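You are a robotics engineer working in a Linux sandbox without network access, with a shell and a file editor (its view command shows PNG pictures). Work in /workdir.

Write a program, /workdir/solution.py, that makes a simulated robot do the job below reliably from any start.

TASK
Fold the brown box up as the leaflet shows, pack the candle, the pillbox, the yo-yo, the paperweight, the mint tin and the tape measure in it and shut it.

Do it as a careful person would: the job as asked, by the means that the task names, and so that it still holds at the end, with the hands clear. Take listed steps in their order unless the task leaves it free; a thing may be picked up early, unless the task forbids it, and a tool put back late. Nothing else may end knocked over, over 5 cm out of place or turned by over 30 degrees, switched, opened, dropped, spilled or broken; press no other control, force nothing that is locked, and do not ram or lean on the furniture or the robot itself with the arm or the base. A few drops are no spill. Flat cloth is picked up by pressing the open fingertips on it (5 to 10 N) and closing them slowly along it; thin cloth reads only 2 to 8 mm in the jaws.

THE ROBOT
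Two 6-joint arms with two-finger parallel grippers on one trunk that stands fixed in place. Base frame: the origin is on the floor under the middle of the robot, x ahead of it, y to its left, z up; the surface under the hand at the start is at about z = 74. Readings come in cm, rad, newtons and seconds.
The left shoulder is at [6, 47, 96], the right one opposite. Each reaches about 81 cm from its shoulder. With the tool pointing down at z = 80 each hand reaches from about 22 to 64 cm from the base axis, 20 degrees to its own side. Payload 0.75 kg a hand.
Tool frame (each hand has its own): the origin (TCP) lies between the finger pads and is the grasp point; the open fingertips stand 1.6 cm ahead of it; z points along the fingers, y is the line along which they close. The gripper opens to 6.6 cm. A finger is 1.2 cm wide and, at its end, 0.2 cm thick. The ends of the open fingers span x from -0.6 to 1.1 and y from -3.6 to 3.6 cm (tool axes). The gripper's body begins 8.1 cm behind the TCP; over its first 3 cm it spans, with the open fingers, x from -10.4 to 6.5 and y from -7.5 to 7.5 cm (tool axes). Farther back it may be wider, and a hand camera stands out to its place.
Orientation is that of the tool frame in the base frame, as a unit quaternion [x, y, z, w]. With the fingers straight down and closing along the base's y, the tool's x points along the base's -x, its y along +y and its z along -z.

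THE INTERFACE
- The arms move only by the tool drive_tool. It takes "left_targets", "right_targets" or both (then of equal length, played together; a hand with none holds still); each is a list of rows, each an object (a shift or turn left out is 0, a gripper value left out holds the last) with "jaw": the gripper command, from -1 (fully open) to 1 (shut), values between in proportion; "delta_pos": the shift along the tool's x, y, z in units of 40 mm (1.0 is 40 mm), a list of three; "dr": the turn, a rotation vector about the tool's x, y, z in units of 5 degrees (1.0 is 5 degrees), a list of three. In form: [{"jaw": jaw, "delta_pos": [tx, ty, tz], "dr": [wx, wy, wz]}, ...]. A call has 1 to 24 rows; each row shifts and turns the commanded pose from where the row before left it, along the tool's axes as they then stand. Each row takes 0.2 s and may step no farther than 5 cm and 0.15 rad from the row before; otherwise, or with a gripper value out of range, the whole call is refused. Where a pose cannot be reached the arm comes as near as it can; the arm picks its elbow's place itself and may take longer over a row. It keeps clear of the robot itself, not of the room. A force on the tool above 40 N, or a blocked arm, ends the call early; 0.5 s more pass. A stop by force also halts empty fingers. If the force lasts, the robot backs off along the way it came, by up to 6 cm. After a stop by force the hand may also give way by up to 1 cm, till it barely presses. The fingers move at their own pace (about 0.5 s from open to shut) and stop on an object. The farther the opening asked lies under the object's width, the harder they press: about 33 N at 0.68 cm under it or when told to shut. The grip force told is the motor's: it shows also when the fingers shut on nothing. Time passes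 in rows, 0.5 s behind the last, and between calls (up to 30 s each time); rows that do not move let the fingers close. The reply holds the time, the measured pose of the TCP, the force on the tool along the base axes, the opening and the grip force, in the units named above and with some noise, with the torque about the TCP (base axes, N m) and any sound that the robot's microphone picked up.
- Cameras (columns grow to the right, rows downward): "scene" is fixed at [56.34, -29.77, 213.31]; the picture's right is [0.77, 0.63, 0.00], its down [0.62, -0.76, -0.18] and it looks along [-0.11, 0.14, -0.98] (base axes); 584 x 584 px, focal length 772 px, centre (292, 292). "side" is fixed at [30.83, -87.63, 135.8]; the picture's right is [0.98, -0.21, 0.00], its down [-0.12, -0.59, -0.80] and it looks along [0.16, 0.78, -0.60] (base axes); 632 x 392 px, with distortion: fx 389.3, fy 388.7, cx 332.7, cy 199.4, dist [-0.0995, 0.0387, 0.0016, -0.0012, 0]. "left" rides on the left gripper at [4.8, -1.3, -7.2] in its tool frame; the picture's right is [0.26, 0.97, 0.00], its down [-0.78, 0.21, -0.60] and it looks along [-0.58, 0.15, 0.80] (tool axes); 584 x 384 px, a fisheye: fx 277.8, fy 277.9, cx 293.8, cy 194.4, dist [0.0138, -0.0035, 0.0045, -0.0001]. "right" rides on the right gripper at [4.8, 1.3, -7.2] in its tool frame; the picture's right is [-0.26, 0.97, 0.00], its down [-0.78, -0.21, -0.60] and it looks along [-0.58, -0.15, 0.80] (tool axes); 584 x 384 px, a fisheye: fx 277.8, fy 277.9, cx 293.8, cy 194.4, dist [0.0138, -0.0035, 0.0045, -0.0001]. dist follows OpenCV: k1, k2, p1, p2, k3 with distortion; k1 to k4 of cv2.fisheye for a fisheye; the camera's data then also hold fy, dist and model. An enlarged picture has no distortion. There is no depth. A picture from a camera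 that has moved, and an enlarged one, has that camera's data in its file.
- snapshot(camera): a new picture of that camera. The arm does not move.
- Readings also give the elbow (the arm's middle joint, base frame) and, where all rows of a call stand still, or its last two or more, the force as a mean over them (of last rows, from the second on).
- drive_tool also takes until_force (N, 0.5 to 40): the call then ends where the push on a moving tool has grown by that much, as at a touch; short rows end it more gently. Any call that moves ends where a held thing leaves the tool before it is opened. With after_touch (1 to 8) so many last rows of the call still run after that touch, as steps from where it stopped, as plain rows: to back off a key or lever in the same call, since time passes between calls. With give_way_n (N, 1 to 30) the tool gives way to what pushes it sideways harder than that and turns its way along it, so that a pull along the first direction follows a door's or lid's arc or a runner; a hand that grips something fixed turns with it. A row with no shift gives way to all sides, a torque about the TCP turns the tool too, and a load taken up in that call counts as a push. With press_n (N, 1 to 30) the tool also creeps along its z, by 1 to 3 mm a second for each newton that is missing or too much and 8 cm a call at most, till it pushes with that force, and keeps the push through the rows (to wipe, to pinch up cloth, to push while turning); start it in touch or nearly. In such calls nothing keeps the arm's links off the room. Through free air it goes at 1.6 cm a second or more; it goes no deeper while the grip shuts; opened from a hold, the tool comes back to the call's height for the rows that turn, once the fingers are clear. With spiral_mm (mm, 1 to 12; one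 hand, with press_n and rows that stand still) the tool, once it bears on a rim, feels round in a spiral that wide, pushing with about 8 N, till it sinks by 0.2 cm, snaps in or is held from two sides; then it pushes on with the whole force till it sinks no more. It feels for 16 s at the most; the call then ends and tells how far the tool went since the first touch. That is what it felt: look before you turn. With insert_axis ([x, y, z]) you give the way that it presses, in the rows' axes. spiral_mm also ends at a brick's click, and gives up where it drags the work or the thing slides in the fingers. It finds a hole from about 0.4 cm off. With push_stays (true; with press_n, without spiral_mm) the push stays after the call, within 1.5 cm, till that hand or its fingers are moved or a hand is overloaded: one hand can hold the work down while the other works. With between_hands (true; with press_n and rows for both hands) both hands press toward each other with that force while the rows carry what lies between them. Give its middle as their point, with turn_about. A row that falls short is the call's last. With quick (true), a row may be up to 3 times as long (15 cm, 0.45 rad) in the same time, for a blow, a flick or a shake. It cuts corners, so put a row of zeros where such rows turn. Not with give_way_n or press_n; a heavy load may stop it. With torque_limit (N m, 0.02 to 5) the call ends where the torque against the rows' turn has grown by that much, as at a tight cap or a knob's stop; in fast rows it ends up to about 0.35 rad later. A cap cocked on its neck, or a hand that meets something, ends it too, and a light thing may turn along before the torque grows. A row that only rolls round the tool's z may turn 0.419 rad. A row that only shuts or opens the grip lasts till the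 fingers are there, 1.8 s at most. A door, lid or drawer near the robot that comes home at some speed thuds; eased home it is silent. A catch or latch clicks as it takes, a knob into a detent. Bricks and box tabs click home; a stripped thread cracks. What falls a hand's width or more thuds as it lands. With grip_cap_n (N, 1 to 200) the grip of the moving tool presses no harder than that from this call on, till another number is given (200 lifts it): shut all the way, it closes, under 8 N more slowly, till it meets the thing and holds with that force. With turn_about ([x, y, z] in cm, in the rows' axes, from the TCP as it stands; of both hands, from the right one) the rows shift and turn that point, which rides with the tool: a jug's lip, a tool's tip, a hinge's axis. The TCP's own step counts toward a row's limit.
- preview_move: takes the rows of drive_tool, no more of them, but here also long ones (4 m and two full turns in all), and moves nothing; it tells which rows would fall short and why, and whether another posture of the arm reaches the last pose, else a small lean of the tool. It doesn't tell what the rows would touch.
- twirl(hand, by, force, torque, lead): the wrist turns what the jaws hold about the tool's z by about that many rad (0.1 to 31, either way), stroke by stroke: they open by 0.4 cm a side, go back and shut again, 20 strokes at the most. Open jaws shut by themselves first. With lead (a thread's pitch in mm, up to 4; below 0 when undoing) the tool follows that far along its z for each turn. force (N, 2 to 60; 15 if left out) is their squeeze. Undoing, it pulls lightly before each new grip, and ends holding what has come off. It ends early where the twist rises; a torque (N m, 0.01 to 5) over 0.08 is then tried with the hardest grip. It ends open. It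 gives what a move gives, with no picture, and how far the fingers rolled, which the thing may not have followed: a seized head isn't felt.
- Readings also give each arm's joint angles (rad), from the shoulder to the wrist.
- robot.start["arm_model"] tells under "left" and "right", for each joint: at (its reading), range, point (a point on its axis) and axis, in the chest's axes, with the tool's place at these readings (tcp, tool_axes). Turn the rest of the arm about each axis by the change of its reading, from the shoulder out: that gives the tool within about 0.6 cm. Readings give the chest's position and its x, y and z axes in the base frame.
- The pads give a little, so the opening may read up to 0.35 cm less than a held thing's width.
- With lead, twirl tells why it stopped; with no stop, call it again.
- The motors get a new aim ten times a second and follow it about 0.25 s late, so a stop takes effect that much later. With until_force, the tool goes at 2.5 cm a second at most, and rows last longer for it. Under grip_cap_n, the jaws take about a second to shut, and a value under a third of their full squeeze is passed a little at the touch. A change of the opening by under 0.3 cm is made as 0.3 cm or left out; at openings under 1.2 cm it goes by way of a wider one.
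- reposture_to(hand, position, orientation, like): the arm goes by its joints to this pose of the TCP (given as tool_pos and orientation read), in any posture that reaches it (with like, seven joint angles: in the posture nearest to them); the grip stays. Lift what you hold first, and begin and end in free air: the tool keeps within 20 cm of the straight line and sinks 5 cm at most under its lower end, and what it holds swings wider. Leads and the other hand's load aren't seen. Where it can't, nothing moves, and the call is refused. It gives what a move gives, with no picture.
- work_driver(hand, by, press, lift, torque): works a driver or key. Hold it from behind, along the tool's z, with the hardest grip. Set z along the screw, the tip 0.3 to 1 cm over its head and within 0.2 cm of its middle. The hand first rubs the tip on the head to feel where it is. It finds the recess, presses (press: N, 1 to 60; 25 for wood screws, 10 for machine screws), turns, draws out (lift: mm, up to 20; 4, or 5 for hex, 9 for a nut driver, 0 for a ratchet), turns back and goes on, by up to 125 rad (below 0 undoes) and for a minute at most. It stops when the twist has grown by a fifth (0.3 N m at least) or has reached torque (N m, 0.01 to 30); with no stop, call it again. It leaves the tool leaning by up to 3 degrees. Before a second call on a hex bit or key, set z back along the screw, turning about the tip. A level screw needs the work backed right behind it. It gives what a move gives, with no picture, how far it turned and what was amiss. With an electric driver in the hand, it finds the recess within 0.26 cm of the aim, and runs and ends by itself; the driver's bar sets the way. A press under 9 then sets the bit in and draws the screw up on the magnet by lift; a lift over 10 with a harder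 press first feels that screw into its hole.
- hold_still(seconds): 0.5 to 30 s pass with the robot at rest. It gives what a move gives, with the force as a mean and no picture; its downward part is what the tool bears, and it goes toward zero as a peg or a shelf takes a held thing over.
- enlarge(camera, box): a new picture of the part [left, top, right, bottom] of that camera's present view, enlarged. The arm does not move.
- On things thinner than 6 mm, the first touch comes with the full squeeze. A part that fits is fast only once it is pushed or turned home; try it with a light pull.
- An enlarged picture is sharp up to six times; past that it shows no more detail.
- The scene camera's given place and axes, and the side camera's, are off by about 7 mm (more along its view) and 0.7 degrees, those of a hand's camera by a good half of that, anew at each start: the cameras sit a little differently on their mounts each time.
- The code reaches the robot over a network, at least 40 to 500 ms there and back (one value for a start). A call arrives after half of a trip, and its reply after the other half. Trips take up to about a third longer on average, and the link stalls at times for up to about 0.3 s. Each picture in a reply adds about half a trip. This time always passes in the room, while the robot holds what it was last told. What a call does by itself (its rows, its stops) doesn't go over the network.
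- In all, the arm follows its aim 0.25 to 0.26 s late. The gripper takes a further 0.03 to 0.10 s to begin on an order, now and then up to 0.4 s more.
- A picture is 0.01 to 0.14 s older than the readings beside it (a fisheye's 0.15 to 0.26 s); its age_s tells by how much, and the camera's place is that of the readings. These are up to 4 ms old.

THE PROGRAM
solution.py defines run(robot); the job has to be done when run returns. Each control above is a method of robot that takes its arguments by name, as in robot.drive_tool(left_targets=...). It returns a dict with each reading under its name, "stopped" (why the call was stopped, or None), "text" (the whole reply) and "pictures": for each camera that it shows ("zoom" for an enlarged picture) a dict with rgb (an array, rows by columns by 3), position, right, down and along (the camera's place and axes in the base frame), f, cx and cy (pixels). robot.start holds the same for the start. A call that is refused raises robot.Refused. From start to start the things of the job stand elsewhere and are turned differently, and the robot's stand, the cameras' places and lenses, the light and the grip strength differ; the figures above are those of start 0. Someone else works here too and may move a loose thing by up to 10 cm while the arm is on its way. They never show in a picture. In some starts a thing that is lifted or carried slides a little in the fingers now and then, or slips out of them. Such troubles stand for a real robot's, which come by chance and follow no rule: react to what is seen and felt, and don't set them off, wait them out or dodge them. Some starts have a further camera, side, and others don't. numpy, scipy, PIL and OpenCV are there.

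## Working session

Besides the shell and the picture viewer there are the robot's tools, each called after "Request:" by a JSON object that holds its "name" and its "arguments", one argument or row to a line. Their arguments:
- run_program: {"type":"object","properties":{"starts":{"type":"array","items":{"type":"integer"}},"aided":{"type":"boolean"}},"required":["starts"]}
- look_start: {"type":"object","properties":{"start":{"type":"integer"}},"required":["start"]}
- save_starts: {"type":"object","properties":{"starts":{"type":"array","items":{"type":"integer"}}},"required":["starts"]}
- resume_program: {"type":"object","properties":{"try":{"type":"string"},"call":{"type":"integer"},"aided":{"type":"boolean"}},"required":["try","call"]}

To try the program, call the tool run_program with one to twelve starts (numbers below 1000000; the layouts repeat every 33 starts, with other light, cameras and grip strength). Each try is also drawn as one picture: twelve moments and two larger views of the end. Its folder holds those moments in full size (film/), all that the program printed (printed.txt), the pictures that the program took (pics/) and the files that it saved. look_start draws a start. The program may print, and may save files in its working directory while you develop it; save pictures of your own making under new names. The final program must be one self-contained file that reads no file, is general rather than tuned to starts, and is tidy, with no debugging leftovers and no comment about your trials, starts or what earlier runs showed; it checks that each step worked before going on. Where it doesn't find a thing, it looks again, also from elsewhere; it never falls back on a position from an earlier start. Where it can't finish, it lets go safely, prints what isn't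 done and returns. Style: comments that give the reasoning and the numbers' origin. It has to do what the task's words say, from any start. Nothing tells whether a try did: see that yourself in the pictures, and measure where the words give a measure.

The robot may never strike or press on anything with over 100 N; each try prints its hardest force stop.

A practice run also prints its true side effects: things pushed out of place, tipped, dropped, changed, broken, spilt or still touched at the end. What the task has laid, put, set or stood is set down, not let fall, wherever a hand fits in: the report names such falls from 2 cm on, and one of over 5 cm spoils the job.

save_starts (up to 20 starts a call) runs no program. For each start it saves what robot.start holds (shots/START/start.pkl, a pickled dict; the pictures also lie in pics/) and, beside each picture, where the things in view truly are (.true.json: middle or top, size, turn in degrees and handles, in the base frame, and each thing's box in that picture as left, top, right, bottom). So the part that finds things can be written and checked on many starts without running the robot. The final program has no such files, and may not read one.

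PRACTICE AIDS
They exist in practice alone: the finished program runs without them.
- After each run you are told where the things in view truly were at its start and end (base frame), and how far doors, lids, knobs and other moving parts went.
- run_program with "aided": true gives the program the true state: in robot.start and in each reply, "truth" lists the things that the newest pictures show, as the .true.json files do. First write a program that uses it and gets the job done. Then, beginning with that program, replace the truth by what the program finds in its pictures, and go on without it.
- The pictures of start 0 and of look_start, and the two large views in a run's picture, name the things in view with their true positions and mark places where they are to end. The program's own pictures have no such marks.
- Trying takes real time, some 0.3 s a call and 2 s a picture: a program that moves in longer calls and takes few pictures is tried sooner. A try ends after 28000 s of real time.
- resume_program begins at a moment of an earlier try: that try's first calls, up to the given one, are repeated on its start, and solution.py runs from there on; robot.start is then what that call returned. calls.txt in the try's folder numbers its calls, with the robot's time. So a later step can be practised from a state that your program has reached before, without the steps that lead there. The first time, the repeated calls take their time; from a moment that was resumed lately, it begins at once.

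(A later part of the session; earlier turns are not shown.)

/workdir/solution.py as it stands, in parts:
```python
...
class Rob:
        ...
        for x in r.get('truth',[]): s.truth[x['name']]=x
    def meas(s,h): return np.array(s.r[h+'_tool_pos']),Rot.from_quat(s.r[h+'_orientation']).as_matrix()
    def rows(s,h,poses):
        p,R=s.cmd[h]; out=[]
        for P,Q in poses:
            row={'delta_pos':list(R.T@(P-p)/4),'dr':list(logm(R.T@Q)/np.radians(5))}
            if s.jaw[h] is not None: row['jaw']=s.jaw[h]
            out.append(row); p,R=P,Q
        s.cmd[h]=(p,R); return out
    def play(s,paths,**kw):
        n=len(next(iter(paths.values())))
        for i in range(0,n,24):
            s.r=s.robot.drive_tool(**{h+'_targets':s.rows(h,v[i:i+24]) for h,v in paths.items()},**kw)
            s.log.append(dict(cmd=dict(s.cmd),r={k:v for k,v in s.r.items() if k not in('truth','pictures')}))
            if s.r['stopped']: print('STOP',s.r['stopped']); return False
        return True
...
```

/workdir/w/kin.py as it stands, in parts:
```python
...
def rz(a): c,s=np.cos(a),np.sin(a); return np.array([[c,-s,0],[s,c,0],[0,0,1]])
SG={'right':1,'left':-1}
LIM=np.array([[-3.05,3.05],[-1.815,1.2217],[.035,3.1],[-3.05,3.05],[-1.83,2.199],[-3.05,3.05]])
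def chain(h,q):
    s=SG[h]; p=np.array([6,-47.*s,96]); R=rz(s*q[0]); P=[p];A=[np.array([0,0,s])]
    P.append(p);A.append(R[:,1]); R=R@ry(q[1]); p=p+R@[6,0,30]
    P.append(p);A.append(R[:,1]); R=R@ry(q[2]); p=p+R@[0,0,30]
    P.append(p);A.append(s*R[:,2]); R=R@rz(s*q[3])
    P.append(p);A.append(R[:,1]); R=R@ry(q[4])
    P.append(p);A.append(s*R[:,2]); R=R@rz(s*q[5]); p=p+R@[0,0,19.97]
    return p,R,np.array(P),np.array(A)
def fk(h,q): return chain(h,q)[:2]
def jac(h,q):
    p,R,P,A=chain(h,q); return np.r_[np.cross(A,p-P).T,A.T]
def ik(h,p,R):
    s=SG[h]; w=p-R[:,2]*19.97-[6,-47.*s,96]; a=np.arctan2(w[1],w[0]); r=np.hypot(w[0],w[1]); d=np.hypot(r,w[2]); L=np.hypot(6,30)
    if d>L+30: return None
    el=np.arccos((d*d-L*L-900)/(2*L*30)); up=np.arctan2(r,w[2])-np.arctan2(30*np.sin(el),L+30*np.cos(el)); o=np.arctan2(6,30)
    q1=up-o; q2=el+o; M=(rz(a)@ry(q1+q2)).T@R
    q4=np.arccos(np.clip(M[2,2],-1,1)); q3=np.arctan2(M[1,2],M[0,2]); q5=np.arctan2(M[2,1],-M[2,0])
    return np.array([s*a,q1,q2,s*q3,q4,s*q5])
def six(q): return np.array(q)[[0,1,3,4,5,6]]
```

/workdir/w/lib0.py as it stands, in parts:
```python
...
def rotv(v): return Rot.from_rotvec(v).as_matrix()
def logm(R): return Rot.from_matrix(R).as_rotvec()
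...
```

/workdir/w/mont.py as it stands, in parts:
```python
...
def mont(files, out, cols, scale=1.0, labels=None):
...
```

```bash
cd /workdir; cat > w/vis0.py <<'E'
import cv2
from scipy.ndimage import map_coordinates
CARD=.3
# name: parent, hinge point, hinge axis, half outline
def _mirror(pts): return [(-x,y) for x,y in pts[::-1]]
def _sym(pts): return pts+_mirror(pts)
def make_panels():
    P={}
    P['floor']=(None,None,None,_sym([(10.15,-8.65),(10.15,8.65)]))
    P['front']=('floor',(0,8.65),(1,0),_sym([(10.2,8.65),(10.33,9.25),(10.33,13.2)]))
    P['top']=('front',(0,13.16),(1,0),_sym([(9.92,13.16),(9.92,13.83)]))
    P['inner']=('top',(0,13.83),(1,0),_sym([(9.92,13.83),(9.62,18.12),(7.37,18.12),(7.18,18.43),(4.08,18.43),(3.88,18.12)]))
    P['back']=('floor',(0,-8.65),(-1,0),_sym([(10.19,-13.3),(10.19,-8.65)]))
    P['lid']=('back',(0,-13.22),(-1,0),_sym([(9.83,-29.58),(9.83,-13.22)]))
    P['tuck']=('lid',(0,-29.5),(-1,0),_sym([(8.08,-33.24),(9.28,-29.5)]))
    for s,t in((1,'+'),(-1,'-')):
        f=(lambda p:p) if s>0 else _mirror
        P['side'+t]=('floor',(10.15*s,0),(0,-s),f([(10.15,-8.43),(14.7,-8.43),(14.7,8.39),(10.15,8.39)]))
        P['fear'+t]=('side'+t,(0,8.3),(1,0),f([(10.52,8.3),(14.51,8.3),(14.51,12.2),(13.52,14.17),(10.52,14.17)]))
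        P['bear'+t]=('side'+t,(0,-8.3),(-1,0),f([(10.52,-8.3),(10.52,-13.63),(13.52,-13.63),(14.51,-11.62),(14.51,-8.3)]))
        P['wing'+t]=('lid',(9.66*s,0),(0,-s),f([(9.66,-13.8),(9.66,-28.95),(13.45,-27.45),(13.45,-17.93),(12.47,-16.05),(11.52,-14.78),(10.61,-14.08)]))
    return P
PANELS=make_panels()
SLOTS=[[(3.83,7.73),(3.83,8.2),(7.47,8.2),(7.47,7.73)],[(-7.47,7.73),(-7.47,8.2),(-3.83,8.2),(-3.83,7.73)]]
def panel_frames(ang):
    F={}
    for n,(par,pt,ax,_) in PANELS.items():
        if par is None: F[n]=(np.eye(3),np.zeros(3)); continue
        c=np.array([*pt,CARD/2]); R=rotv(np.array([*ax,0.])*np.radians(ang.get(n,0.))); R0,t0=F[par]
        F[n]=(R0@R,t0+R0@(c-R@c))
    return F
def inside(poly,xy,margin=0):
    poly=np.asarray(poly); a=poly; b=np.roll(poly,-1,0); x=xy[:,None,0]; y=xy[:,None,1]
    c=((a[:,1]>y)!=(b[:,1]>y))&(x<(b[:,0]-a[:,0])*(y-a[:,1])/(b[:,1]-a[:,1]+1e-12)+a[:,0])
    return c.sum(1)%2==1
def edge_samples(step=.4):
    out=[]
    for n,(par,pt,ax,poly) in PANELS.items():
        for pl in [poly]+(SLOTS if n=='floor' else []):
            pl=np.array(pl,float)
            for a,b in zip(pl,np.roll(pl,-1,0)):
                L=np.linalg.norm(b-a)
                if L<.4: continue
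                t=(b-a)/L; nr=np.array([t[1],-t[0]]); k=max(1,int((L-.3)/step))
                for u in (np.arange(k)+.5)/k:
                    p=a+t*(.15+u*(L-.3))
                    joined=any(inside(PANELS[m][3],(p+nr*.06)[None])[0] for m in PANELS if m!=n)
                    out.append((n,p,t,nr,joined))
    return dict(panel=np.array([o[0] for o in out]),p=np.array([o[1] for o in out]),t=np.array([o[2] for o in out]),n=np.array([o[3] for o in out]),crease=np.array([o[4] for o in out]))
EDGES=edge_samples()
class Cam:
    def __init__(s,p):
        s.img=np.asarray(p['rgb']); s.pos=np.array(p['position'],float)
        u,_,v=np.linalg.svd(np.c_[p['right'],p['down'],p['along']]); s.R=u@v
        s.f=p['f']; s.fy=p.get('fy',s.f); s.cx=p['cx']; s.cy=p['cy']; s.model=p.get('model'); s.k=np.array(p.get('dist',[0]*5),float)
    def pix(s,X):
        x,y,z=X[...,0],X[...,1],X[...,2]
        if s.model=='fisheye':
            r=np.hypot(x,y)+1e-9; t=np.arctan2(r,z); t2=t*t; k=s.k
            d=t*(1+t2*(k[0]+t2*(k[1]+t2*(k[2]+t2*k[3]))))/r; a,b=x*d,y*d
        else:
            z=np.maximum(z,1e-3); a,b=x/z,y/z
            if s.model:
                k=s.k; r2=np.minimum(a*a+b*b,2); d=1+r2*(k[0]+r2*(k[1]+r2*k[4]))
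                a,b=a*d+2*k[2]*a*b+k[3]*(r2+2*a*a),b*d+k[2]*(r2+2*b*b)+2*k[3]*a*b
        return np.stack([s.f*a+s.cx-.5,s.fy*b+s.cy-.5],-1)
    def project(s,P,pos=None,R=None):
        return s.pix((np.asarray(P)-(s.pos if pos is None else pos))@(s.R if R is None else R))
    def ray(s,uv):
        uv=np.asarray(uv,float); a=(uv[...,0]+.5-s.cx)/s.f; b=(uv[...,1]+.5-s.cy)/s.fy
        if s.model=='fisheye':
            d=np.hypot(a,b)+1e-9; t=d.copy(); k=s.k
            for _ in range(6): t2=t*t; t=d/(1+t2*(k[0]+t2*(k[1]+t2*(k[2]+t2*k[3]))))
            return np.stack([np.sin(t)*a/d,np.sin(t)*b/d,np.cos(t)],-1)
        X=np.stack([a,b,np.ones_like(a)],-1)
        if s.model:
            for _ in range(8):
                e=(uv-s.pix(X))/[s.f,s.fy]; X[...,:2]+=e
        return X/np.linalg.norm(X,axis=-1,keepdims=True)
E
cat > w/fit1.py <<'E'
import sys,pickle
exec(open('/workdir/w/kin.py').read()+open('/workdir/w/lib0.py').read()+open('/workdir/w/vis0.py').read())
np.set_printoptions(precision=2,suppress=True,linewidth=200)
def fit_flat(cam,pos,R,dbg=None):
    img=cam.img.astype(np.float32); B=cv2.GaussianBlur(img[...,0]-img[...,2],(0,0),.8); G=img.mean(2)
    dark=cv2.morphologyEx((cv2.GaussianBlur(G,(0,0),1)<55).astype(np.uint8),cv2.MORPH_OPEN,np.ones((7,7),np.uint8)); dark=cv2.dilate(dark,np.ones((9,9),np.uint8))
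    m=~EDGES['crease']; P=np.c_[EDGES['p'][m],np.full(m.sum(),CARD)]; T=np.c_[EDGES['t'][m],np.zeros(m.sum())]; N=np.c_[EDGES['n'][m],np.zeros(m.sum())]
    h,w=B.shape; p0,R0=pos,R
    for rad in (40,40,30,20,14,9,6,4,3,3,3):
        uv=cam.project(P,pos,R); t=cam.project(P+T*.01,pos,R)-uv; t/=np.linalg.norm(t,axis=1)[:,None]; n=np.c_[-t[:,1],t[:,0]]
        n*=np.sign(((cam.project(P+N*.01,pos,R)-uv)*n).sum(1))[:,None]
        ok=(uv[:,0]>2)&(uv[:,0]<w-3)&(uv[:,1]>2)&(uv[:,1]<h-3)&(((P-pos)@R)[:,2]>0)
        ds=np.arange(-rad-1,rad+1.1,.5); S=(uv[:,None]+n[:,None]*ds[None,:,None]).astype(np.float32)
        pr=cv2.remap(B,S[...,0],S[...,1],cv2.INTER_LINEAR,borderMode=cv2.BORDER_REPLICATE); dk=cv2.remap(dark,S[...,0],S[...,1],cv2.INTER_NEAREST,borderValue=1)
        g=(pr[:,:-4]-pr[:,4:])*(dk[:,2:-2]==0); d=ds[2:-2]
        k=(np.minimum(g,25)*np.exp(-.5*(d/rad)**2)+g*.1).argmax(1); i=np.arange(len(k))
        ww=np.clip(g-g[i,k][:,None]*.5,0,None)*(abs(d[None]-d[k][:,None])<=2.5); off=(ww*d).sum(1)/(ww.sum(1)+1e-9); ok&=(g[i,k]>10)&(dk[i,k]==0)&(dk[i,k+4]==0)
        tgt=uv+n*off[:,None]
        for _ in range(3):
            f=lambda x:((cam.project(P[ok],pos+x[:3],rotv(x[3:])@R)-tgt[ok])*n[ok]).sum(1)
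            r=f(np.zeros(6)); J=np.array([(f(e*1e-4)-r)/1e-4 for e in np.eye(6)]).T; sg=max(.4,rad/6); W=1/(1+(r/sg)**2)/sg**2/4
            Pr=np.diag([1,1,1,200,200,200.]); H=J.T@(J*W[:,None])+Pr
            x=-np.linalg.solve(H,J.T@(W*r)+Pr@np.r_[pos-p0,logm(R@R0.T)]); pos=pos+x[:3]; R=rotv(x[3:])@R
    if dbg is not None:
        for u,o in zip(cam.project(P,pos,R),ok): cv2.circle(dbg,(int(u[0]*16),int(u[1]*16)),12,(0,255,0) if o else (0,0,255),-1,shift=4)
    return pos,R,(abs(r)<1).sum(),np.median(abs(r)),np.linalg.inv(H)
if __name__=='__main__':
  D=pickle.load(open(sys.argv[1]+'/log.pkl','rb')); out=[]; ims=[]
  Rb=rz(np.radians(7.6)); cb=np.array([41.42,-15.2,74.])
  for k,x in enumerate(D['pics']):
    h=x['cam']; cam=Cam(x['p']); dbg=cam.img[...,::-1].copy()
    pos,R,n,med,C=fit_flat(cam,Rb.T@(cam.pos-cb),Rb.T@cam.R,dbg); pos=Rb@pos+cb; R=Rb@R; ims.append(dbg)
    tp=np.array(x['r'][h+'_tool_pos']); dR=R@cam.R.T; true=pos+dR@(tp-cam.pos)
    print(k,n,'%.2f'%med,'sd',np.sqrt(np.diag(C))[:3],'tcp err',true-tp,'rot',np.degrees(logm(dR)),'in cam',np.degrees(logm(cam.R.T@R)),six(x['r'][h+'_joint angles']))
    out.append(dict(pos=pos,R=R,C=C,cam=(cam.pos,cam.R),r=x['r'],n=n,med=med,cmd=D['log'][x['log']-1]['cmd'][h]))
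  pickle.dump(out,open('w/fit1.pkl','wb'))
  from mont import mont
  mont(ims[::4][:9],'w/m.png',3,.8)
E
python3 w/fit1.py runs/006_start0
```

```text
0 198 0.10 sd [0.06 0.04 0.02] tcp err [-0.15 -1.41  0.96] rot [ 0.63  2.29 -3.19] in cam [ 0.44 -0.32  3.94] [ 0.59  0.47  1.8  -0.08  0.71 -0.94]
1 175 0.09 sd [0.05 0.04 0.02] tcp err [ 0.05 -1.55  0.68] rot [ 0.69  2.14 -2.75] in cam [ 0.23 -0.08  3.54] [ 0.61  0.52  1.79 -0.08  0.7  -0.91]
2 282 0.09 sd [0.03 0.04 0.04] tcp err [-0.51 -0.49  1.21] rot [ 1.6   2.16 -1.34] in cam [2.01 0.93 2.03] [0.52 0.18 2.07 0.26 1.1  0.1 ]
3 223 0.08 sd [0.03 0.06 0.05] tcp err [-0.64 -0.46  1.27] rot [ 1.53  2.39 -2.16] in cam [2.16 0.57 2.78] [0.5  0.13 2.18 0.27 1.06 0.08]
4 204 0.11 sd [0.09 0.07 0.04] tcp err [-0.02 -1.48  0.78] rot [ 1.45  2.54 -2.1 ] in cam [-0.96  0.41  3.45] [ 0.5   0.41  1.7   0.29  1.   -1.18]
5 209 0.11 sd [0.08 0.05 0.03] tcp err [ 0.23 -1.28  0.8 ] rot [ 1.85  2.12 -1.75] in cam [-1.44  0.54  2.94] [ 0.4   0.41  1.7   0.3   1.04 -1.28]
6 213 0.08 sd [0.06 0.05 0.04] tcp err [-0.43 -1.02  1.06] rot [ 1.23  2.36 -2.33] in cam [1.04 1.13 3.18] [ 0.61  0.48  1.77 -0.06  1.04 -0.34]
7 213 0.08 sd [0.07 0.06 0.04] tcp err [-0.47 -1.08  1.03] rot [ 0.93  2.52 -2.35] in cam [1.36 1.1  3.12] [ 0.62  0.52  1.68 -0.06  1.13 -0.33]
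8 161 0.12 sd [0.13 0.04 0.03] tcp err [-0.09 -1.9   0.68] rot [ 0.47  3.07 -3.09] in cam [1.27 1.82 3.78] [ 1.02  0.82  1.1  -0.5   1.34 -0.46]
9 117 0.10 sd [0.15 0.1  0.05] tcp err [-0.02 -1.54  0.8 ] rot [-0.16  2.69 -2.37] in cam [1.45 1.79 2.76] [ 1.05  0.92  1.02 -0.5   1.35 -0.44]
10 266 0.10 sd [0.05 0.03 0.05] tcp err [-0.71 -0.29  0.55] rot [ 0.04  2.71 -1.99] in cam [ 1.26 -3.07  0.51] [ 1.03  0.39  1.75 -0.12  0.83  1.76]
11 276 0.10 sd [0.05 0.03 0.05] tcp err [-0.82 -0.33  0.63] rot [ 0.22  2.73 -2.03] in cam [ 1.37 -3.05  0.66] [ 1.02  0.39  1.67 -0.11  0.89  1.74]
12 272 0.09 sd [0.02 0.04 0.04] tcp err [-0.96 -1.15  0.54] rot [ 0.34  2.4  -4.21] in cam [ 3.15 -1.76  3.25] [ 0.93  0.21  2.08 -0.46  0.86  0.53]
13 282 0.09 sd [0.03 0.05 0.04] tcp err [-0.94 -1.42  0.5 ] rot [-0.06  2.37 -2.81] in cam [ 2.9  -0.96  2.04] [ 0.98  0.18  2.   -0.43  0.98  0.52]
14 282 0.13 sd [0.05 0.04 0.04] tcp err [-1.04 -0.73  0.18] rot [-0.09  2.65 -2.29] in cam [ 1.05 -3.34  0.06] [ 1.05  0.37  1.69 -0.49  0.91  1.87]
15 265 0.14 sd [0.05 0.05 0.04] tcp err [-0.91 -0.62  0.1 ] rot [-0.02  2.39 -2.66] in cam [ 0.8  -3.46  0.41] [ 1.03  0.36  1.76 -0.51  0.85  1.88]
16 148 0.08 sd [0.13 0.11 0.1 ] tcp err [-0.28 -1.62  0.62] rot [ 1.37  2.71 -1.75] in cam [0.41 0.73 3.4 ] [ 0.72  0.87  0.85  0.12  1.27 -0.47]
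17 144 0.08 sd [0.12 0.09 0.08] tcp err [-0.09 -1.6   0.62] rot [ 1.19  2.87 -0.83] in cam [0.73 1.41 2.8 ] [ 0.75  0.87  0.87  0.12  1.24 -0.45]
18 235 0.07 sd [0.05 0.04 0.06] tcp err [-0.85 -1.13  0.7 ] rot [ 0.74  2.55 -2.61] in cam [2.4  0.19 2.84] [ 0.74  0.25  1.96 -0.31  0.95  0.11]
19 249 0.09 sd [0.04 0.06 0.04] tcp err [-0.88 -1.32  0.7 ] rot [ 0.37  2.42 -2.63] in cam [ 2.49 -0.14  2.59] [ 0.8   0.3   1.89 -0.32  0.99  0.17]
20 233 0.09 sd [0.04 0.06 0.06] tcp err [-0.87 -0.83 -0.21] rot [ 0.17  1.85 -3.49] in cam [ 0.65 -3.8   0.84] [ 0.89 -0.13  2.5  -0.94  0.59  1.94]
21 228 0.07 sd [0.06 0.1  0.08] tcp err [-1.03 -0.97 -0.19] rot [ 0.09  1.47 -3.35] in cam [ 0.32 -3.54  0.84] [ 0.87 -0.23  2.56 -0.9   0.6   1.88]
22 185 0.10 sd [0.12 0.06 0.06] tcp err [ 0.14 -1.74  0.54] rot [ 2.07  2.02 -2.3 ] in cam [-1.51 -0.77  3.29] [ 0.53  0.46  1.58  0.39  0.84 -1.28]
23 181 0.11 sd [0.13 0.07 0.08] tcp err [ 0.31 -1.65  0.58] rot [ 1.72  2.35 -1.26] in cam [-1.09  0.25  2.97] [ 0.54  0.49  1.47  0.37  0.91 -1.23]
24 179 0.13 sd [0.09 0.06 0.05] tcp err [-1.14 -0.07  0.56] rot [ 1.29  2.28 -1.88] in cam [ 2.71 -1.58  0.77] [ 0.6   0.55  1.55 -0.28  1.05  1.15]
25 145 0.10 sd [0.11 0.07 0.04] tcp err [-1.16 -0.17  0.57] rot [ 1.08  2.33 -2.48] in cam [ 2.69 -2.14  0.99] [ 0.59  0.52  1.67 -0.28  0.98  1.17]
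26 189 0.14 sd [0.06 0.07 0.05] tcp err [-0.24 -1.65  0.57] rot [ 1.34  2.33 -2.1 ] in cam [0.26 0.28 3.39] [ 0.58  0.57  1.32  0.07  1.08 -0.66]
27 216 0.13 sd [0.07 0.07 0.05] tcp err [-0.21 -1.55  0.66] rot [ 1.51  2.53 -1.54] in cam [0.21 0.93 3.19] [ 0.56  0.53  1.42  0.08  1.03 -0.69]
28 133 0.10 sd [0.11 0.06 0.1 ] tcp err [ 0.52 -1.58  0.72] rot [ 0.68  2.25 -1.8 ] in cam [-0.25  0.1   2.94] [ 0.82  0.42  1.77  0.51  0.89 -0.83]
29 130 0.10 sd [0.11 0.08 0.12] tcp err [ 0.23 -1.43  0.73] rot [ 0.82  2.65 -1.77] in cam [-0.19  0.34  3.27] [ 0.85  0.38  1.82  0.52  0.85 -0.81]
30 138 0.07 sd [0.08 0.08 0.04] tcp err [-1.2  -0.54  0.67] rot [ 1.36  2.44 -1.39] in cam [ 2.36 -0.5   1.98] [0.58 0.47 1.76 0.02 0.7  0.44]
31 139 0.10 sd [0.08 0.08 0.05] tcp err [-0.89 -0.84  0.52] rot [ 1.06  2.39 -2.34] in cam [ 2.15 -1.37  2.42] [0.59 0.49 1.73 0.01 0.72 0.45]
32 148 0.14 sd [0.09 0.03 0.02] tcp err [ 0.17 -1.04  0.95] rot [ 1.52  1.95 -3.12] in cam [-1.54  0.91  3.55] [ 0.55  0.55  1.62 -0.23  1.2  -1.11]
33 140 0.14 sd [0.08 0.03 0.02] tcp err [ 0.13 -1.11  0.95] rot [ 1.11  2.15 -2.43] in cam [-1.11  1.29  2.98] [ 0.56  0.59  1.58 -0.23  1.2  -1.12]
34 238 0.15 sd [0.06 0.04 0.04] tcp err [-1.05 -0.24  0.52] rot [ 1.01  2.87 -1.87] in cam [ 2.47 -2.43  0.85] [ 0.65  0.2   1.99 -0.11  0.78  1.21]
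35 229 0.14 sd [0.06 0.04 0.04] tcp err [-1.04 -0.24  0.55] rot [ 1.02  2.46 -2.34] in cam [ 2.07 -2.52  1.37] [ 0.64  0.25  1.94 -0.11  0.77  1.2 ]
36 218 0.11 sd [0.08 0.05 0.02] tcp err [-0.45 -1.57  0.77] rot [ 1.01  2.91 -1.8 ] in cam [1.47 1.82 2.7 ] [ 0.86  0.86  0.81 -0.32  1.57 -0.29]
37 193 0.12 sd [0.08 0.05 0.02] tcp err [-0.37 -1.4   0.79] rot [ 0.72  2.85 -1.18] in cam [1.46 1.96 2.02] [ 0.88  1.02  0.59 -0.32  1.64 -0.29]
38 199 0.11 sd [0.06 0.04 0.05] tcp err [-0.6  -0.32  0.95] rot [ 0.42  2.5  -1.13] in cam [ 1.82 -1.9   0.87] [0.8  0.32 1.92 0.29 0.68 1.01]
39 200 0.14 sd [0.05 0.04 0.04] tcp err [-0.76 -0.4   0.94] rot [ 0.93  2.64 -1.97] in cam [ 2.01 -2.08  1.84] [0.78 0.35 1.89 0.3  0.68 1.  ]
40 182 0.10 sd [0.07 0.05 0.03] tcp err [-0.63 -1.5   0.63] rot [ 1.19  2.77 -2.49] in cam [1.34 0.48 3.64] [ 0.67  0.62  1.37 -0.12  1.04 -0.35]
41 157 0.07 sd [0.08 0.07 0.03] tcp err [-0.44 -1.51  0.65] rot [ 1.09  2.57 -1.88] in cam [1.21 0.74 3.06] [ 0.65  0.65  1.31 -0.12  1.06 -0.38]
42 195 0.15 sd [0.06 0.03 0.02] tcp err [-0.58  0.01  1.3 ] rot [ 1.64  2.08 -0.77] in cam [2.63 0.45 0.71] [0.47 0.63 1.54 0.1  1.21 0.58]
43 193 0.14 sd [0.05 0.02 0.02] tcp err [-0.74 -0.2   1.23] rot [ 1.57  2.5  -2.15] in cam [ 3.12 -0.35  1.87] [0.49 0.63 1.57 0.11 1.15 0.59]
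```

```bash
cd /workdir; cat > w/cal1.py <<'E'
import sys,pickle
exec(open('/workdir/w/kin.py').read()+open('/workdir/w/lib0.py').read())
from scipy.optimize import least_squares
np.set_printoptions(precision=2,suppress=True,linewidth=200)
D=pickle.load(open('w/fit1.pkl','rb')); h='right'
def grav(h,q):
    p,R,P,A=chain(h,q); g=np.array([0,0,-9.81]); 
    masses=[(.8,P[1]+(P[2]-P[1])*.7,1),(.32,P[2]+(P[4]-P[2])*.35,2),(.41,P[2]+(P[4]-P[2])*.85,3),(.12,P[4]+R[:,2]*4.5,4),(.6,P[4]+R@[-1.2,0,9.5],5)]
    return np.array([sum(A[i]@np.cross((c-P[i])/100,m*g) for m,c,j in masses if j>=i) for i in range(6)])
rows=[]
for d in D:
    r=d['r']; q=six(r[h+'_joint angles']); p,R=fk(h,q); qc=ik(h,*d['cmd'])
    J=jac(h,q); tau=(J*np.r_[[.01]*3,[1]*3][:,None]).T@np.r_[r[h+'_ft_force'],r[h+'_moment']]
    rows.append((q,R.T@(d['cam'][0]-p),R.T@d['cam'][1],grav(h,q),qc-q,tau))
cp=np.mean([r[1] for r in rows],0); cR=Rot.from_matrix([r[2] for r in rows]).mean().as_matrix(); print(cp,np.std([r[1] for r in rows],0))
def model(x,row,use):
    q,_,_,g,e,tau=row
    dq=x[:6]+use[0]*x[12:18]*g+use[1]*x[18:24]*np.tanh(e/.003)
    p,R=fk(h,q+dq); pos=p+R@(cp+x[6:9]); Rc=R@rotv(x[9:12])@cR
    B=rotv(x[27:30]); return B@(pos-[40,-15,74])+[40,-15,74]+x[24:27],B@Rc
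for use in ((0,0),(1,0),(1,1)):
    def res(x,raw=False):
        o=[]
        for d,row in zip(D,rows):
            pos,R=model(x,row,use); o.append(np.r_[(pos-d['pos'])/.1,logm(R@d['R'].T)/.005])
        if raw: return np.array(o)
        return np.r_[np.ravel(o),x[:6]/.05,x[6:9]/.5,x[9:12]/.02,x[12:18]/.05,x[18:24]/.02,x[24:27]/.1,x[27:30]/.003]
    s=least_squares(res,np.zeros(30)); x=s.x; o=res(x,True)
    print(use,'rms cm',o[:,:3].std(0)*.1,'deg',np.degrees(o[:,3:].std(0)*.005)); print(' off',np.degrees(x[:6]),'cam',x[6:9],np.degrees(x[9:12]),'flex deg/Nm',np.degrees(x[12:18]),'lash',np.degrees(x[18:24]),'base',x[24:27],np.degrees(x[27:30]))
# per picture joint errors
for d,row in list(zip(D,rows))[:30]:
    q=row[0]; f=lambda dq:(lambda pr:np.r_[pr[0]-d['pos'],logm(pr[1]@d['R'].T)*20])(model(np.r_[dq,x[6:]],row,(0,0)))
    dq=least_squares(f,np.zeros(6)).x; print(np.degrees(dq),'g',row[3][1:],'e',np.round(row[4]*1000).astype(int))
E
python3 w/cal1.py
```

```text
[ 4.77  1.26 -7.19] [0.03 0.04 0.04]
(0, 0) rms cm [0.09 0.11 0.07] deg [0.17 0.16 0.44]
 off [-1.26 -0.2   0.04  2.61  1.45 -0.36] cam [ 0.9  -0.1  -0.74] [0.04 0.16 0.09] flex deg/Nm [ 0. -0. -0.  0.  0.  0.] lash [ 0. -0.  0.  0.  0.  0.] base [ 0.14  0.   -0.04] [0.16 0.05 0.22]
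(1, 0) rms cm [0.09 0.1  0.07] deg [0.17 0.17 0.43]
 off [-1.25 -0.05 -0.96  2.58  1.36 -0.36] cam [ 0.9  -0.11 -0.7 ] [0.05 0.14 0.09] flex deg/Nm [ 0.   -0.04  0.38  0.15 -0.31 -5.34] lash [ 0. -0. -0. -0. -0. -0.] base [ 0.13  0.02 -0.  ] [0.15 0.12 0.19]
(1, 1) rms cm [0.08 0.11 0.06] deg [0.16 0.16 0.37]
 off [-1.29  0.01 -0.78  2.45  1.25 -0.3 ] cam [ 0.9  -0.11 -0.72] [0.05 0.16 0.1 ] flex deg/Nm [ 0.   -0.04  0.34 -0.1  -0.28 -5.27] lash [-0.01 -0.04 -0.05 -0.25 -0.04 -0.29] base [ 0.13 -0.    0.  ] [0.07 0.13 0.22]
[-0.78 -0.52 -0.09  2.2   1.99  0.86] g [ 6.53  2.79 -0.02  0.14 -0.01] e [ -2   6   9 -14  -7   8]
[-1.18 -0.18  0.04  2.49  1.41 -0.11] g [ 6.67  2.69 -0.02  0.12 -0.01] e [  3 -21   8 -19   0  15]
[-1.32  0.04 -0.05  2.48  1.22 -1.05] g [ 4.9   2.66 -0.1  -0.06  0.01] e [ -1 -14  10  -8  -1  15]
[-1.38 -0.23  0.15  2.72  1.36 -0.59] g [ 4.45  2.53 -0.09 -0.07  0.01] e [  4 -10  -3  -9  -1  14]
[-1.31 -0.46  0.38  2.64  1.53 -0.1 ] g [ 6.49  3.03 -0.18  0.03  0.01] e [-2  8 -7 -4 -1 -1]
[-1.25 -0.14 -0.05  2.69  1.52 -0.41] g [ 6.49  3.02 -0.19  0.    0.01] e [  0  -4  -3 -10   0   9]
[-1.28 -0.17  0.06  2.73  1.34 -0.55] g [ 6.46  2.69  0.   -0.03  0.  ] e [  3  10   5 -16   3  14]
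[-1.29 -0.17 -0.05  2.65  1.45 -0.35] g [ 6.73  2.79  0.01 -0.04  0.  ] e [-4 -8 -4 -7  4  5]
[-1.7  -0.66  0.95  3.01  0.99  0.07] g [ 8.41  3.28  0.24 -0.03 -0.02] e [ -2   9  -8 -13   2   1]
[-1.27 -0.08 -0.1   2.49  1.53 -0.47] g [ 8.65  3.22  0.24 -0.05 -0.02] e [  1 -25  12 -10  -7   7]
[-1.28 -0.19  0.29  2.58  1.06 -0.66] g [6.38 3.02 0.1  0.09 0.01] e [  4 -16   9  -6  -6  10]
[-1.19 -0.41  0.46  2.51  1.04 -0.21] g [6.54 3.18 0.11 0.1  0.01] e [ 3  6  4 -2 -5 10]
[-1.28  0.04 -0.4   3.15  1.61  0.41] g [ 5.09  2.72  0.17  0.02 -0.02] e [ -2 -10   7  -8  -1   0]
[-1.35 -0.27  0.28  2.57  1.16 -0.32] g [ 5.16  2.92  0.19  0.02 -0.02] e [-1 -5 -6  1  5 -2]
[-1.23 -0.63  0.69  2.5   1.18 -0.52] g [6.44 3.19 0.26 0.05 0.02] e [  3  13 -12  -8   8   9]
[-1.21 -0.36  0.34  2.33  1.2  -0.11] g [6.28 3.11 0.25 0.04 0.02] e [-3  3 -8  2  8 -3]
[-1.28 -0.83  1.35  2.71  0.29  0.17] g [ 8.87  3.59 -0.1   0.15  0.  ] e [ -2   8 -10  -6   1  -3]
[-1.35 -0.19  0.16  2.84  1.2  -0.77] g [ 8.88  3.58 -0.1   0.16  0.  ] e [  0  -8  15 -10  -9   1]
[-1.32 -0.13 -0.07  2.78  1.33 -0.47] g [ 5.47  2.85  0.12  0.04 -0.02] e [  1 -14   6 -19   8  15]
[-1.28 -0.31  0.17  2.51  1.22 -0.35] g [ 5.77  2.91  0.13  0.03 -0.02] e [ 3 11 -9 -8  8 10]
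[-1.6   0.19 -0.09  2.77  0.98 -0.65] g [ 3.05  2.66  0.23 -0.05  0.01] e [ 0 -8  7 -2 10 -6]
[-1.43 -0.19  0.45  1.72  0.94  0.36] g [ 2.59  2.76  0.24 -0.03  0.01] e [-2 -2  3 -5  7 -6]
[-1.41 -0.75  1.13  3.19  0.39 -0.4 ] g [ 6.99  3.3  -0.21  0.15 -0.01] e [ -4   9 -12 -15   3   1]
[-1.42 -0.14  0.04  2.77  1.55 -0.68] g [ 7.25  3.42 -0.21  0.16 -0.01] e [  1   6  -4 -14   0   2]
[-1.1  -0.39  0.19  2.71  1.08 -0.71] g [ 7.14  3.03  0.17  0.01 -0.01] e [ -3  11 -13 -12  12   7]
[-1.28 -0.4   0.34  2.6   1.08 -0.49] g [ 6.81  2.85  0.16 -0.01 -0.01] e [  0 -18   4 -19   4   8]
[-1.32 -0.32  0.47  2.49  0.95  0.12] g [ 7.67  3.46 -0.07  0.16 -0.  ] e [ -1  13 -15 -10   7   1]
[-1.39 -0.24  0.07  2.89  1.38 -0.68] g [ 7.39  3.36 -0.08  0.14 -0.  ] e [  3 -19   2 -15   0   9]
[-1.49 -0.25  0.16  2.14  1.18 -0.22] g [ 6.46  2.97 -0.21  0.05  0.02] e [ -2 -12   5  -3   0   6]
[-1.2  -0.23  0.18  2.61  1.3  -0.3 ] g [ 6.25  2.96 -0.21  0.06  0.02] e [-3 13 -8 -3  3  4]
```

```bash
cd /workdir
cat > w/fr1.py <<'E'
import sys,pickle
exec(open('/workdir/w/kin.py').read()+open('/workdir/w/lib0.py').read())
src=open('/workdir/w/cal1.py').read(); exec(src[src.index('def grav'):src.index('rows=[]')])
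np.set_printoptions(precision=2,suppress=True,linewidth=200)
L=pickle.load(open('runs/006_start0/log.pkl','rb'))['log'][1:]; h='right'
QC=np.array([ik(h,*l['cmd'][h]) for l in L]); Q=np.array([six(l['r'][h+'_joint angles']) for l in L]); G=np.array([grav(h,q) for q in Q]); E=(QC-Q)*1000
T=np.array([(jac(h,q)*np.r_[[.01]*3,[1]*3][:,None]).T@np.r_[l['r'][h+'_ft_force'],l['r'][h+'_moment']] for q,l in zip(Q,L)])
dC=np.r_[np.zeros((1,6)),np.diff(QC,axis=0)]*1000; dQ=np.r_[np.zeros((1,6)),np.diff(Q,axis=0)]*1000
for j in range(6):
    A=np.c_[E[:,j]/1000,G[:,j],np.ones(len(E))]; c=np.linalg.lstsq(A,T[:,j],rcond=None)[0]; print('joint',j,'tau=',c,'res',(A@c-T[:,j]).std().round(2),'tau sd',T[:,j].std().round(2))
    for s in (1,-1):
      for lo,hi in ((1.5,10),(10,60),(60,1e4)):
        m=(s*dQ[:,j]>lo)&(s*dQ[:,j]<hi)
        if m.sum()>3:
            A=np.c_[G[m,j]-G[:,j].mean(),np.ones(m.sum())]; c=np.linalg.lstsq(A,E[m,j],rcond=None)[0]; print('    ',s,lo,m.sum(),'e=',c,'gmean',G[:,j].mean().round(2),'res',(A@c-E[m,j]).std().round(1))
E
python3 w/fr1.py
```

```text
joint 0 tau= [-47.41   0.    -0.1 ] res 0.61 tau sd 0.63
     1 1.5 12 e= [0.   1.46] gmean 0.0 res 1.8
     1 10 16 e= [0.   1.19] gmean 0.0 res 1.4
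     1 60 8 e= [ 0.   -0.56] gmean 0.0 res 2.4
     -1 1.5 18 e= [ 0.   -3.52] gmean 0.0 res 2.0
     -1 10 14 e= [ 0.   -1.35] gmean 0.0 res 2.3
     -1 60 8 e= [ 0.   -1.72] gmean 0.0 res 1.2
joint 1 tau= [-13.92   0.04   0.12] res 0.92 tau sd 0.93
     1 1.5 20 e= [-2.97  9.34] gmean 6.61 res 2.8
     1 10 17 e= [-2.26  9.85] gmean 6.61 res 3.4
     1 60 12 e= [-2.22 11.29] gmean 6.61 res 2.4
     -1 1.5 12 e= [ -3.86 -14.6 ] gmean 6.61 res 2.8
     -1 10 12 e= [ -3.14 -17.18] gmean 6.61 res 2.2
     -1 60 9 e= [ -2.21 -14.91] gmean 6.61 res 1.6
joint 2 tau= [-219.38    3.73  -11.14] res 2.07 tau sd 2.9
     1 1.5 17 e= [5.72 4.41] gmean 3.02 res 4.3
     1 10 11 e= [5.08 4.05] gmean 3.02 res 5.2
     1 60 16 e= [-4.44  4.77] gmean 3.02 res 6.1
     -1 1.5 23 e= [12.   -4.68] gmean 3.02 res 7.8
     -1 10 23 e= [ 6.67 -9.04] gmean 3.02 res 4.2
     -1 60 13 e= [-10.42  -2.43] gmean 3.02 res 7.0
joint 3 tau= [-4.51  0.35 -0.06] res 0.17 tau sd 0.18
     1 1.5 21 e= [18.91 -7.93] gmean 0.03 res 5.2
     1 60 9 e= [-2.32 -8.8 ] gmean 0.03 res 4.2
     -1 1.5 17 e= [ 33.78 -16.13] gmean 0.03 res 6.6
     -1 10 4 e= [18.62 -9.5 ] gmean 0.03 res 1.9
     -1 60 10 e= [ 52.56 -18.39] gmean 0.03 res 3.7
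joint 4 tau= [33.55  2.07  0.05] res 1.96 tau sd 1.98
     1 1.5 27 e= [-16.15   3.91] gmean 0.05 res 5.6
     1 10 17 e= [-1.76  4.26] gmean 0.05 res 4.8
     1 60 11 e= [3.17 3.  ] gmean 0.05 res 4.3
     -1 1.5 15 e= [-6.33  1.64] gmean 0.05 res 4.3
     -1 10 16 e= [-20.57  -2.79] gmean 0.05 res 5.1
     -1 60 9 e= [11.69  1.85] gmean 0.05 res 7.3
joint 5 tau= [ 0.53 -1.02 -0.01] res 0.06 tau sd 0.06
     1 1.5 18 e= [-119.29    6.11] gmean -0.0 res 7.7
     1 10 17 e= [17.29  7.81] gmean -0.0 res 5.0
     1 60 11 e= [-154.66   10.61] gmean -0.0 res 6.0
     -1 1.5 20 e= [106.53   4.65] gmean -0.0 res 5.9
     -1 10 13 e= [160.77   1.2 ] gmean -0.0 res 3.3
     -1 60 11 e= [-5.98 -2.59] gmean -0.0 res 5.2
```

```bash
cd /workdir; cat > w/lib1.py <<'E'
import pickle
from scipy.optimize import least_squares
np.set_printoptions(precision=2,suppress=True,linewidth=200)
DOWN=np.diag([-1.,1,-1]); V=lambda *a: np.array(a,float)
def rotv(v): return Rot.from_rotvec(v).as_matrix()
def logm(R): return Rot.from_matrix(R).as_rotvec()
def unit(v): v=np.array(v,float); return v/np.linalg.norm(v)
def tool(z,y):
    z=unit(z); y=np.array(y,float); y=unit(y-z*(y@z)); return np.c_[np.cross(y,z),y,z]
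def grav(h,q):
    p,R,P,A=chain(h,q); g=np.array([0,0,-9.81])
    masses=[(.8,P[1]+(P[2]-P[1])*.7,1),(.32,P[2]+(P[4]-P[2])*.35,2),(.41,P[2]+(P[4]-P[2])*.85,3),(.12,P[4]+R[:,2]*4.5,4),(.6,P[4]+R@[-1.2,0,9.5],5)]
    return np.array([sum(A[i]@np.cross((c-P[i])/100,m*g) for m,c,j in masses if j>=i) for i in range(6)])
def band(h,q):
    g=grav(h,q)
    mid=V(-.5,-3-2.6*(g[1]-6.6),-1,0,0,0)/1000; half=V(2,12.5,6,4,3,5)/1000
    return mid,half
def reach_ok(h,p,R,m=.05):
    q=ik(h,p,R); return q is not None and (q>LIM[:,0]+m).all() and (q<LIM[:,1]-m).all() and q[2]>.4
class Rob:
    def __init__(s,robot,state=None):
        s.robot=robot; s.r=robot.start; s.log=[]; s.truth={}; s.pics=[]; s.views=[]
        s.cmd={h:s.meas(h) for h in SG}; s.jaw={h:None for h in SG}
        s.off={h:np.zeros(6) for h in SG}; s.mount={h:np.zeros(6) for h in SG}; s.box=np.zeros(4); s.way={h:np.zeros(6) for h in SG}; s.bias={h:np.zeros(6) for h in SG}
        s.goal={h:s.pose(h) for h in SG}; s.ncall=0
        if state: s.__dict__.update(state)
        s.see(robot.start)
    def mark(s,name):
        st={k:getattr(s,k) for k in ('cmd','jaw','off','mount','box','way','bias','goal','views','truth','ncall')}
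        pickle.dump(st,open(f'state_{name}.pkl','wb')); print('MARK',name,s.ncall)
    def see(s,r):
        for x in r.get('truth',[]): s.truth[x['name']]=x
    def meas(s,h): return np.array(s.r[h+'_tool_pos']),Rot.from_quat(s.r[h+'_orientation']).as_matrix()
    def q(s,h): return six(s.r[h+'_joint angles'])
    def pose(s,h):
        q=s.q(h); p,R=fk(h,q+s.off[h]); return p+s.meas(h)[0]-fk(h,q)[0],R
    def Rb(s): return rz(s.box[3])
    def W(s,p,R=None):
        P=s.box[:3]+s.Rb()@np.array(p,float); return P if R is None else (P,s.Rb()@R)
    def B(s,p): return s.Rb().T@(p-s.box[:3])
    def truebox(s):
        t=s.truth['brown box']; return V(*t['centre'][:2],74,np.radians((t['yaw']+360)%360-180))
    def rows(s,h,poses):
        out=[]; qd=ik(h,*s.goal[h])
        for P,Q,*jaw in poses:
            q=ik(h,P,Q)
            if q is None: raise ValueError(f'{h} cannot reach {P}')
            if qd is not None: s.way[h]=np.clip(s.way[h]+(q-qd)/.002,-1,1)
            qd=q; s.goal[h]=(P,Q); mid,half=band(h,q)
            P,Q=fk(h,q-s.off[h]+mid+half*s.way[h]+s.bias[h]); p,R=s.cmd[h]
            row={'delta_pos':list(R.T@(P-p)/4),'dr':list(logm(R.T@Q)/np.radians(5))}
            if jaw: s.jaw[h]=jaw[0]
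            if s.jaw[h] is not None: row['jaw']=float(s.jaw[h])
            out.append(row); s.cmd[h]=(P,Q)
        return out
    def play(s,paths,**kw):
        n=len(next(iter(paths.values())))
        for i in range(0,n,24):
            s.r=s.robot.drive_tool(**{h+'_targets':s.rows(h,v[i:i+24]) for h,v in paths.items()},**kw); s.see(s.r); s.ncall+=1
            s.log.append(dict(cmd=dict(s.cmd),goal=dict(s.goal),r={k:v for k,v in s.r.items() if k not in('truth','pictures')}))
            for k in s.r:
                if 'sound' in k or 'heard' in k or 'short' in k: print('  !',k,s.r[k])
            if s.r['stopped']:
                print('STOP',s.r['stopped'])
                for h in paths: s.cmd[h]=s.meas(h); s.goal[h]=s.pose(h)
                return False
        return True
    def move(s,goals,step=2.5,turn=.09,still=0,**kw):
        n=1
        for h,(P,Q) in goals.items():
            p,R=s.goal[h]; n=max(n,int(np.ceil(np.linalg.norm(P-p)/step)),int(np.ceil(np.linalg.norm(logm(R.T@Q))/turn)))
        paths={}
        for h,(P,Q) in goals.items():
            p,R=s.goal[h]; w=logm(R.T@Q)
            paths[h]=[(p+(np.array(P)-p)*k/n,R@rotv(w*k/n)) for k in list(range(1,n+1))+[n]*still]
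        return s.play(paths,**kw)
    def jmove(s,goals,**kw):
        paths={}; n=1; qs={h:(ik(h,*s.goal[h]),ik(h,*g)) for h,g in goals.items()}
        for a,b in qs.values(): n=max(n,int(np.ceil(abs(b-a)[:3].sum()/.045)),int(np.ceil(abs(b-a).sum()/.11)))
        return s.play({h:[fk(h,a+(b-a)*k/n) for k in range(1,n+1)] for h,(a,b) in qs.items()},**kw)
    def err(s,h): return s.pose(h)[0]-s.goal[h][0]
    def settle(s,hands,tol=.08,n=5):
        for _ in range(n):
            todo=[h for h in hands if np.linalg.norm(s.err(h))>tol]
            if not todo: break
            for h in todo:
                e=ik(h,*s.goal[h])-ik(h,*s.pose(h)); big=abs(e)>V(1,1,1,3,3,6)/1000
                rev=big&(np.sign(e)!=np.sign(s.way[h]))
                s.way[h][rev]=np.sign(e[rev])*.6
                s.bias[h]+=np.where(big&~rev,e,0)
            s.play({h:[s.goal[h]] for h in todo})
    def grip(s,h,width,**kw):
        s.jaw[h]=float(np.clip(1-2*width/6.6,-1,1)); s.play({h:[s.goal[h]]*3},**kw)
    def pic(s,cam,box=None,tag=''):
        r=s.robot.snapshot(camera=cam) if box is None else s.robot.enlarge(camera=cam,box=[int(b) for b in box])
        s.see(r); p=r['pictures'][cam if box is None else 'zoom']; s.ncall+=1
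        s.pics.append(dict(cam=cam,tag=tag,p=p,box=s.box.copy(),off=dict(s.off),mount=dict(s.mount),r={k:v for k,v in s.r.items() if k not in('truth','pictures')},truth=dict(s.truth)))
        if tag: cv2.imwrite(f'p{len(s.pics):02d}_{tag}.png',p['rgb'][...,::-1])
        return p
    def zoom(s,cam,P,cm=12,tag='z'):
        c=Cam(s.cams[cam]); uv=c.project(P); r=max(cm/2*c.f/np.linalg.norm(P-c.pos),20); h,w=c.img.shape[:2]
        return s.pic(cam,[max(0,uv[0]-r*w/h),max(0,uv[1]-r),min(w,uv[0]+r*w/h),min(h,uv[1]+r)],tag)
    def save(s): pickle.dump(dict(log=s.log,pics=s.pics),open('log.pkl','wb'))
    def angles(s): return {n[10:].replace('right ','-').replace('left ','+'):x['now'] for n,x in s.truth.items() if 'now' in x and abs(x['now'])>.5}
    def tell(s,tag,h):
        t=s.truth['brown box']
        print(tag,'goal',s.B(s.goal[h][0]),'err',s.Rb().T@s.err(h),'F',s.r[h+'_ft_force'],'w',s.r[h+'_width'],s.r[h+'_finger_force'],s.angles(),t['centre'],t['yaw'],t.get('tilt'))
    # calibration
    def campose(s,h,q,cp,cR,off,mount):
        p0,R0=fk(h,q); p,R=fk(h,q+off); return p+R@(R0.T@(cp-p0)+mount[:3]),R@rotv(mount[3:])@R0.T@cR
    def look_flat(s,h):
        cam=Cam(s.pic(h)); q=s.q(h); pos,R=s.campose(h,q,cam.pos,cam.R,s.off[h],s.mount[h])
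        pos,R,n,med,C=fit_flat(cam,s.B(pos),s.Rb().T@R)
        if n>60 and med<.4: s.views.append((h,q,cam.pos,cam.R,pos,R,np.linalg.cholesky(np.linalg.inv(C+np.diag([.06**2]*3+[.004**2]*3))).T))
        return n,med
    def calibrate(s):
        b0=s.box.copy()
        def unpack(x): return {'right':x[:6],'left':x[6:12]},{'right':x[12:18],'left':x[18:24]},x[24:]
        def res(x):
            off,mount,box=unpack(x); Rb=rz(box[3]); o=[]
            for h,q,cp,cR,pos,R,Wt in s.views:
                p,Q=s.campose(h,q,cp,cR,off[h],mount[h]); o.append(Wt@np.r_[Rb.T@(p-box[:3])-pos,logm(Rb.T@Q@R.T)])
            return np.r_[np.ravel(o),x[:12]/np.tile([.015,.015,.015,.04,.04,.04],2),x[12:24]/np.tile([.7,.7,.7,.01,.01,.01],2),(box-b0)/[2,2,.02,.05]]
        r=least_squares(res,np.r_[s.off['right'],s.off['left'],s.mount['right'],s.mount['left'],s.box]); s.off,s.mount,s.box=unpack(r.x)
        return np.sqrt(np.mean(r.fun[:-28]**2))
E
python3 - <<'E'
s=open('/workdir/w/fit1.py').read()
open('/workdir/w/vis1.py','w').write(s[s.index('def fit_flat'):s.index("if __name__")])
E
cat > w/mk.sh <<'E'
#!/bin/bash
cd /workdir; cat w/kin.py w/lib1.py w/vis0.py w/vis1.py "$@" > solution.py
E
chmod +x w/mk.sh
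cat > w/e2.py <<'E'
def aimcam(h,p,tgt,roll):
    pass
def run(robot):
    b=Rob(robot); b.box=b.truebox(); b.cams=robot.start['pictures']
    b.jaw={'left':-1,'right':-1}
    b.jmove({'left':(V(32,30.,98),DOWN)})
    for h,L in (('right',[((36,-15,92),0,(0,0)),((38,-20,86),-1.2,(0,0)),((44,-10,85),-.6,(.4,.2)),((42,-18,85),1.2,(.3,-.3)),((46,-8,86),2.2,(-.1,.4)),((36,-8,84),1.0,(-.3,.2)),((36,-25,84),.2,(.2,-.4)),((48,-20,84),2.4,(.4,0))]),
                ('left',[((38,8,92),0,(0,-.2)),((40,2,86),-1.0,(.2,-.3)),((42,-4,86),-.6,(.4,-.5)),((38,4,85),-2.2,(.3,-.1)),((40,-6,86),-1.6,(.1,-.6)),((34,0,85),.6,(-.1,-.4)),((44,4,85),1.2,(.4,-.3)),((46,2,85),-2.4,(.5,-.3))])):
        for p,roll,(tx,ty) in L:
            R=rotv(V(ty,-tx,0))@rz(roll)@DOWN
            if not reach_ok(h,V(*p),R): print('skip',p); continue
            b.jmove({h:(V(*p),R)}); e0=b.err(h); b.settle([h]); n,med=b.look_flat(h); e1=b.err(h); rms=b.calibrate()
            print(h,e0,e1,'bias',b.bias[h]*1000,n,round(med,2),'rms %.2f'%rms,np.degrees(b.off[h]),b.mount[h][:3],b.box[:3],np.degrees(b.box[3]).round(2))
            b.goal[h]=b.pose(h); b.bias[h]*=.5
        if h=='right': b.jmove({h:(V(34,-36,92),DOWN)})
    b.jmove({'left':(V(34,20,92),DOWN)})
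    b.mark('cal')
    h='right'
    b.jmove({h:(V(36,-30,86),DOWN)}); b.zoom('side',b.pose(h)[0]+[0,0,3],13,'f')
    b.jmove({h:(V(36,-30,86),rz(1.4)@DOWN)}); b.zoom('side',b.pose(h)[0]+[0,0,3],13,'f')
    b.grip(h,0); b.zoom('side',b.pose(h)[0]+[0,0,3],13,'f'); b.zoom('side',b.pose(h)[0]+[0,0,8],30,'f'); b.pic(h,tag='f'); b.pic(h,[230,90,370,230],tag='f')
    b.save()
E
w/mk.sh w/e2.py
```

```text
(no output)
```

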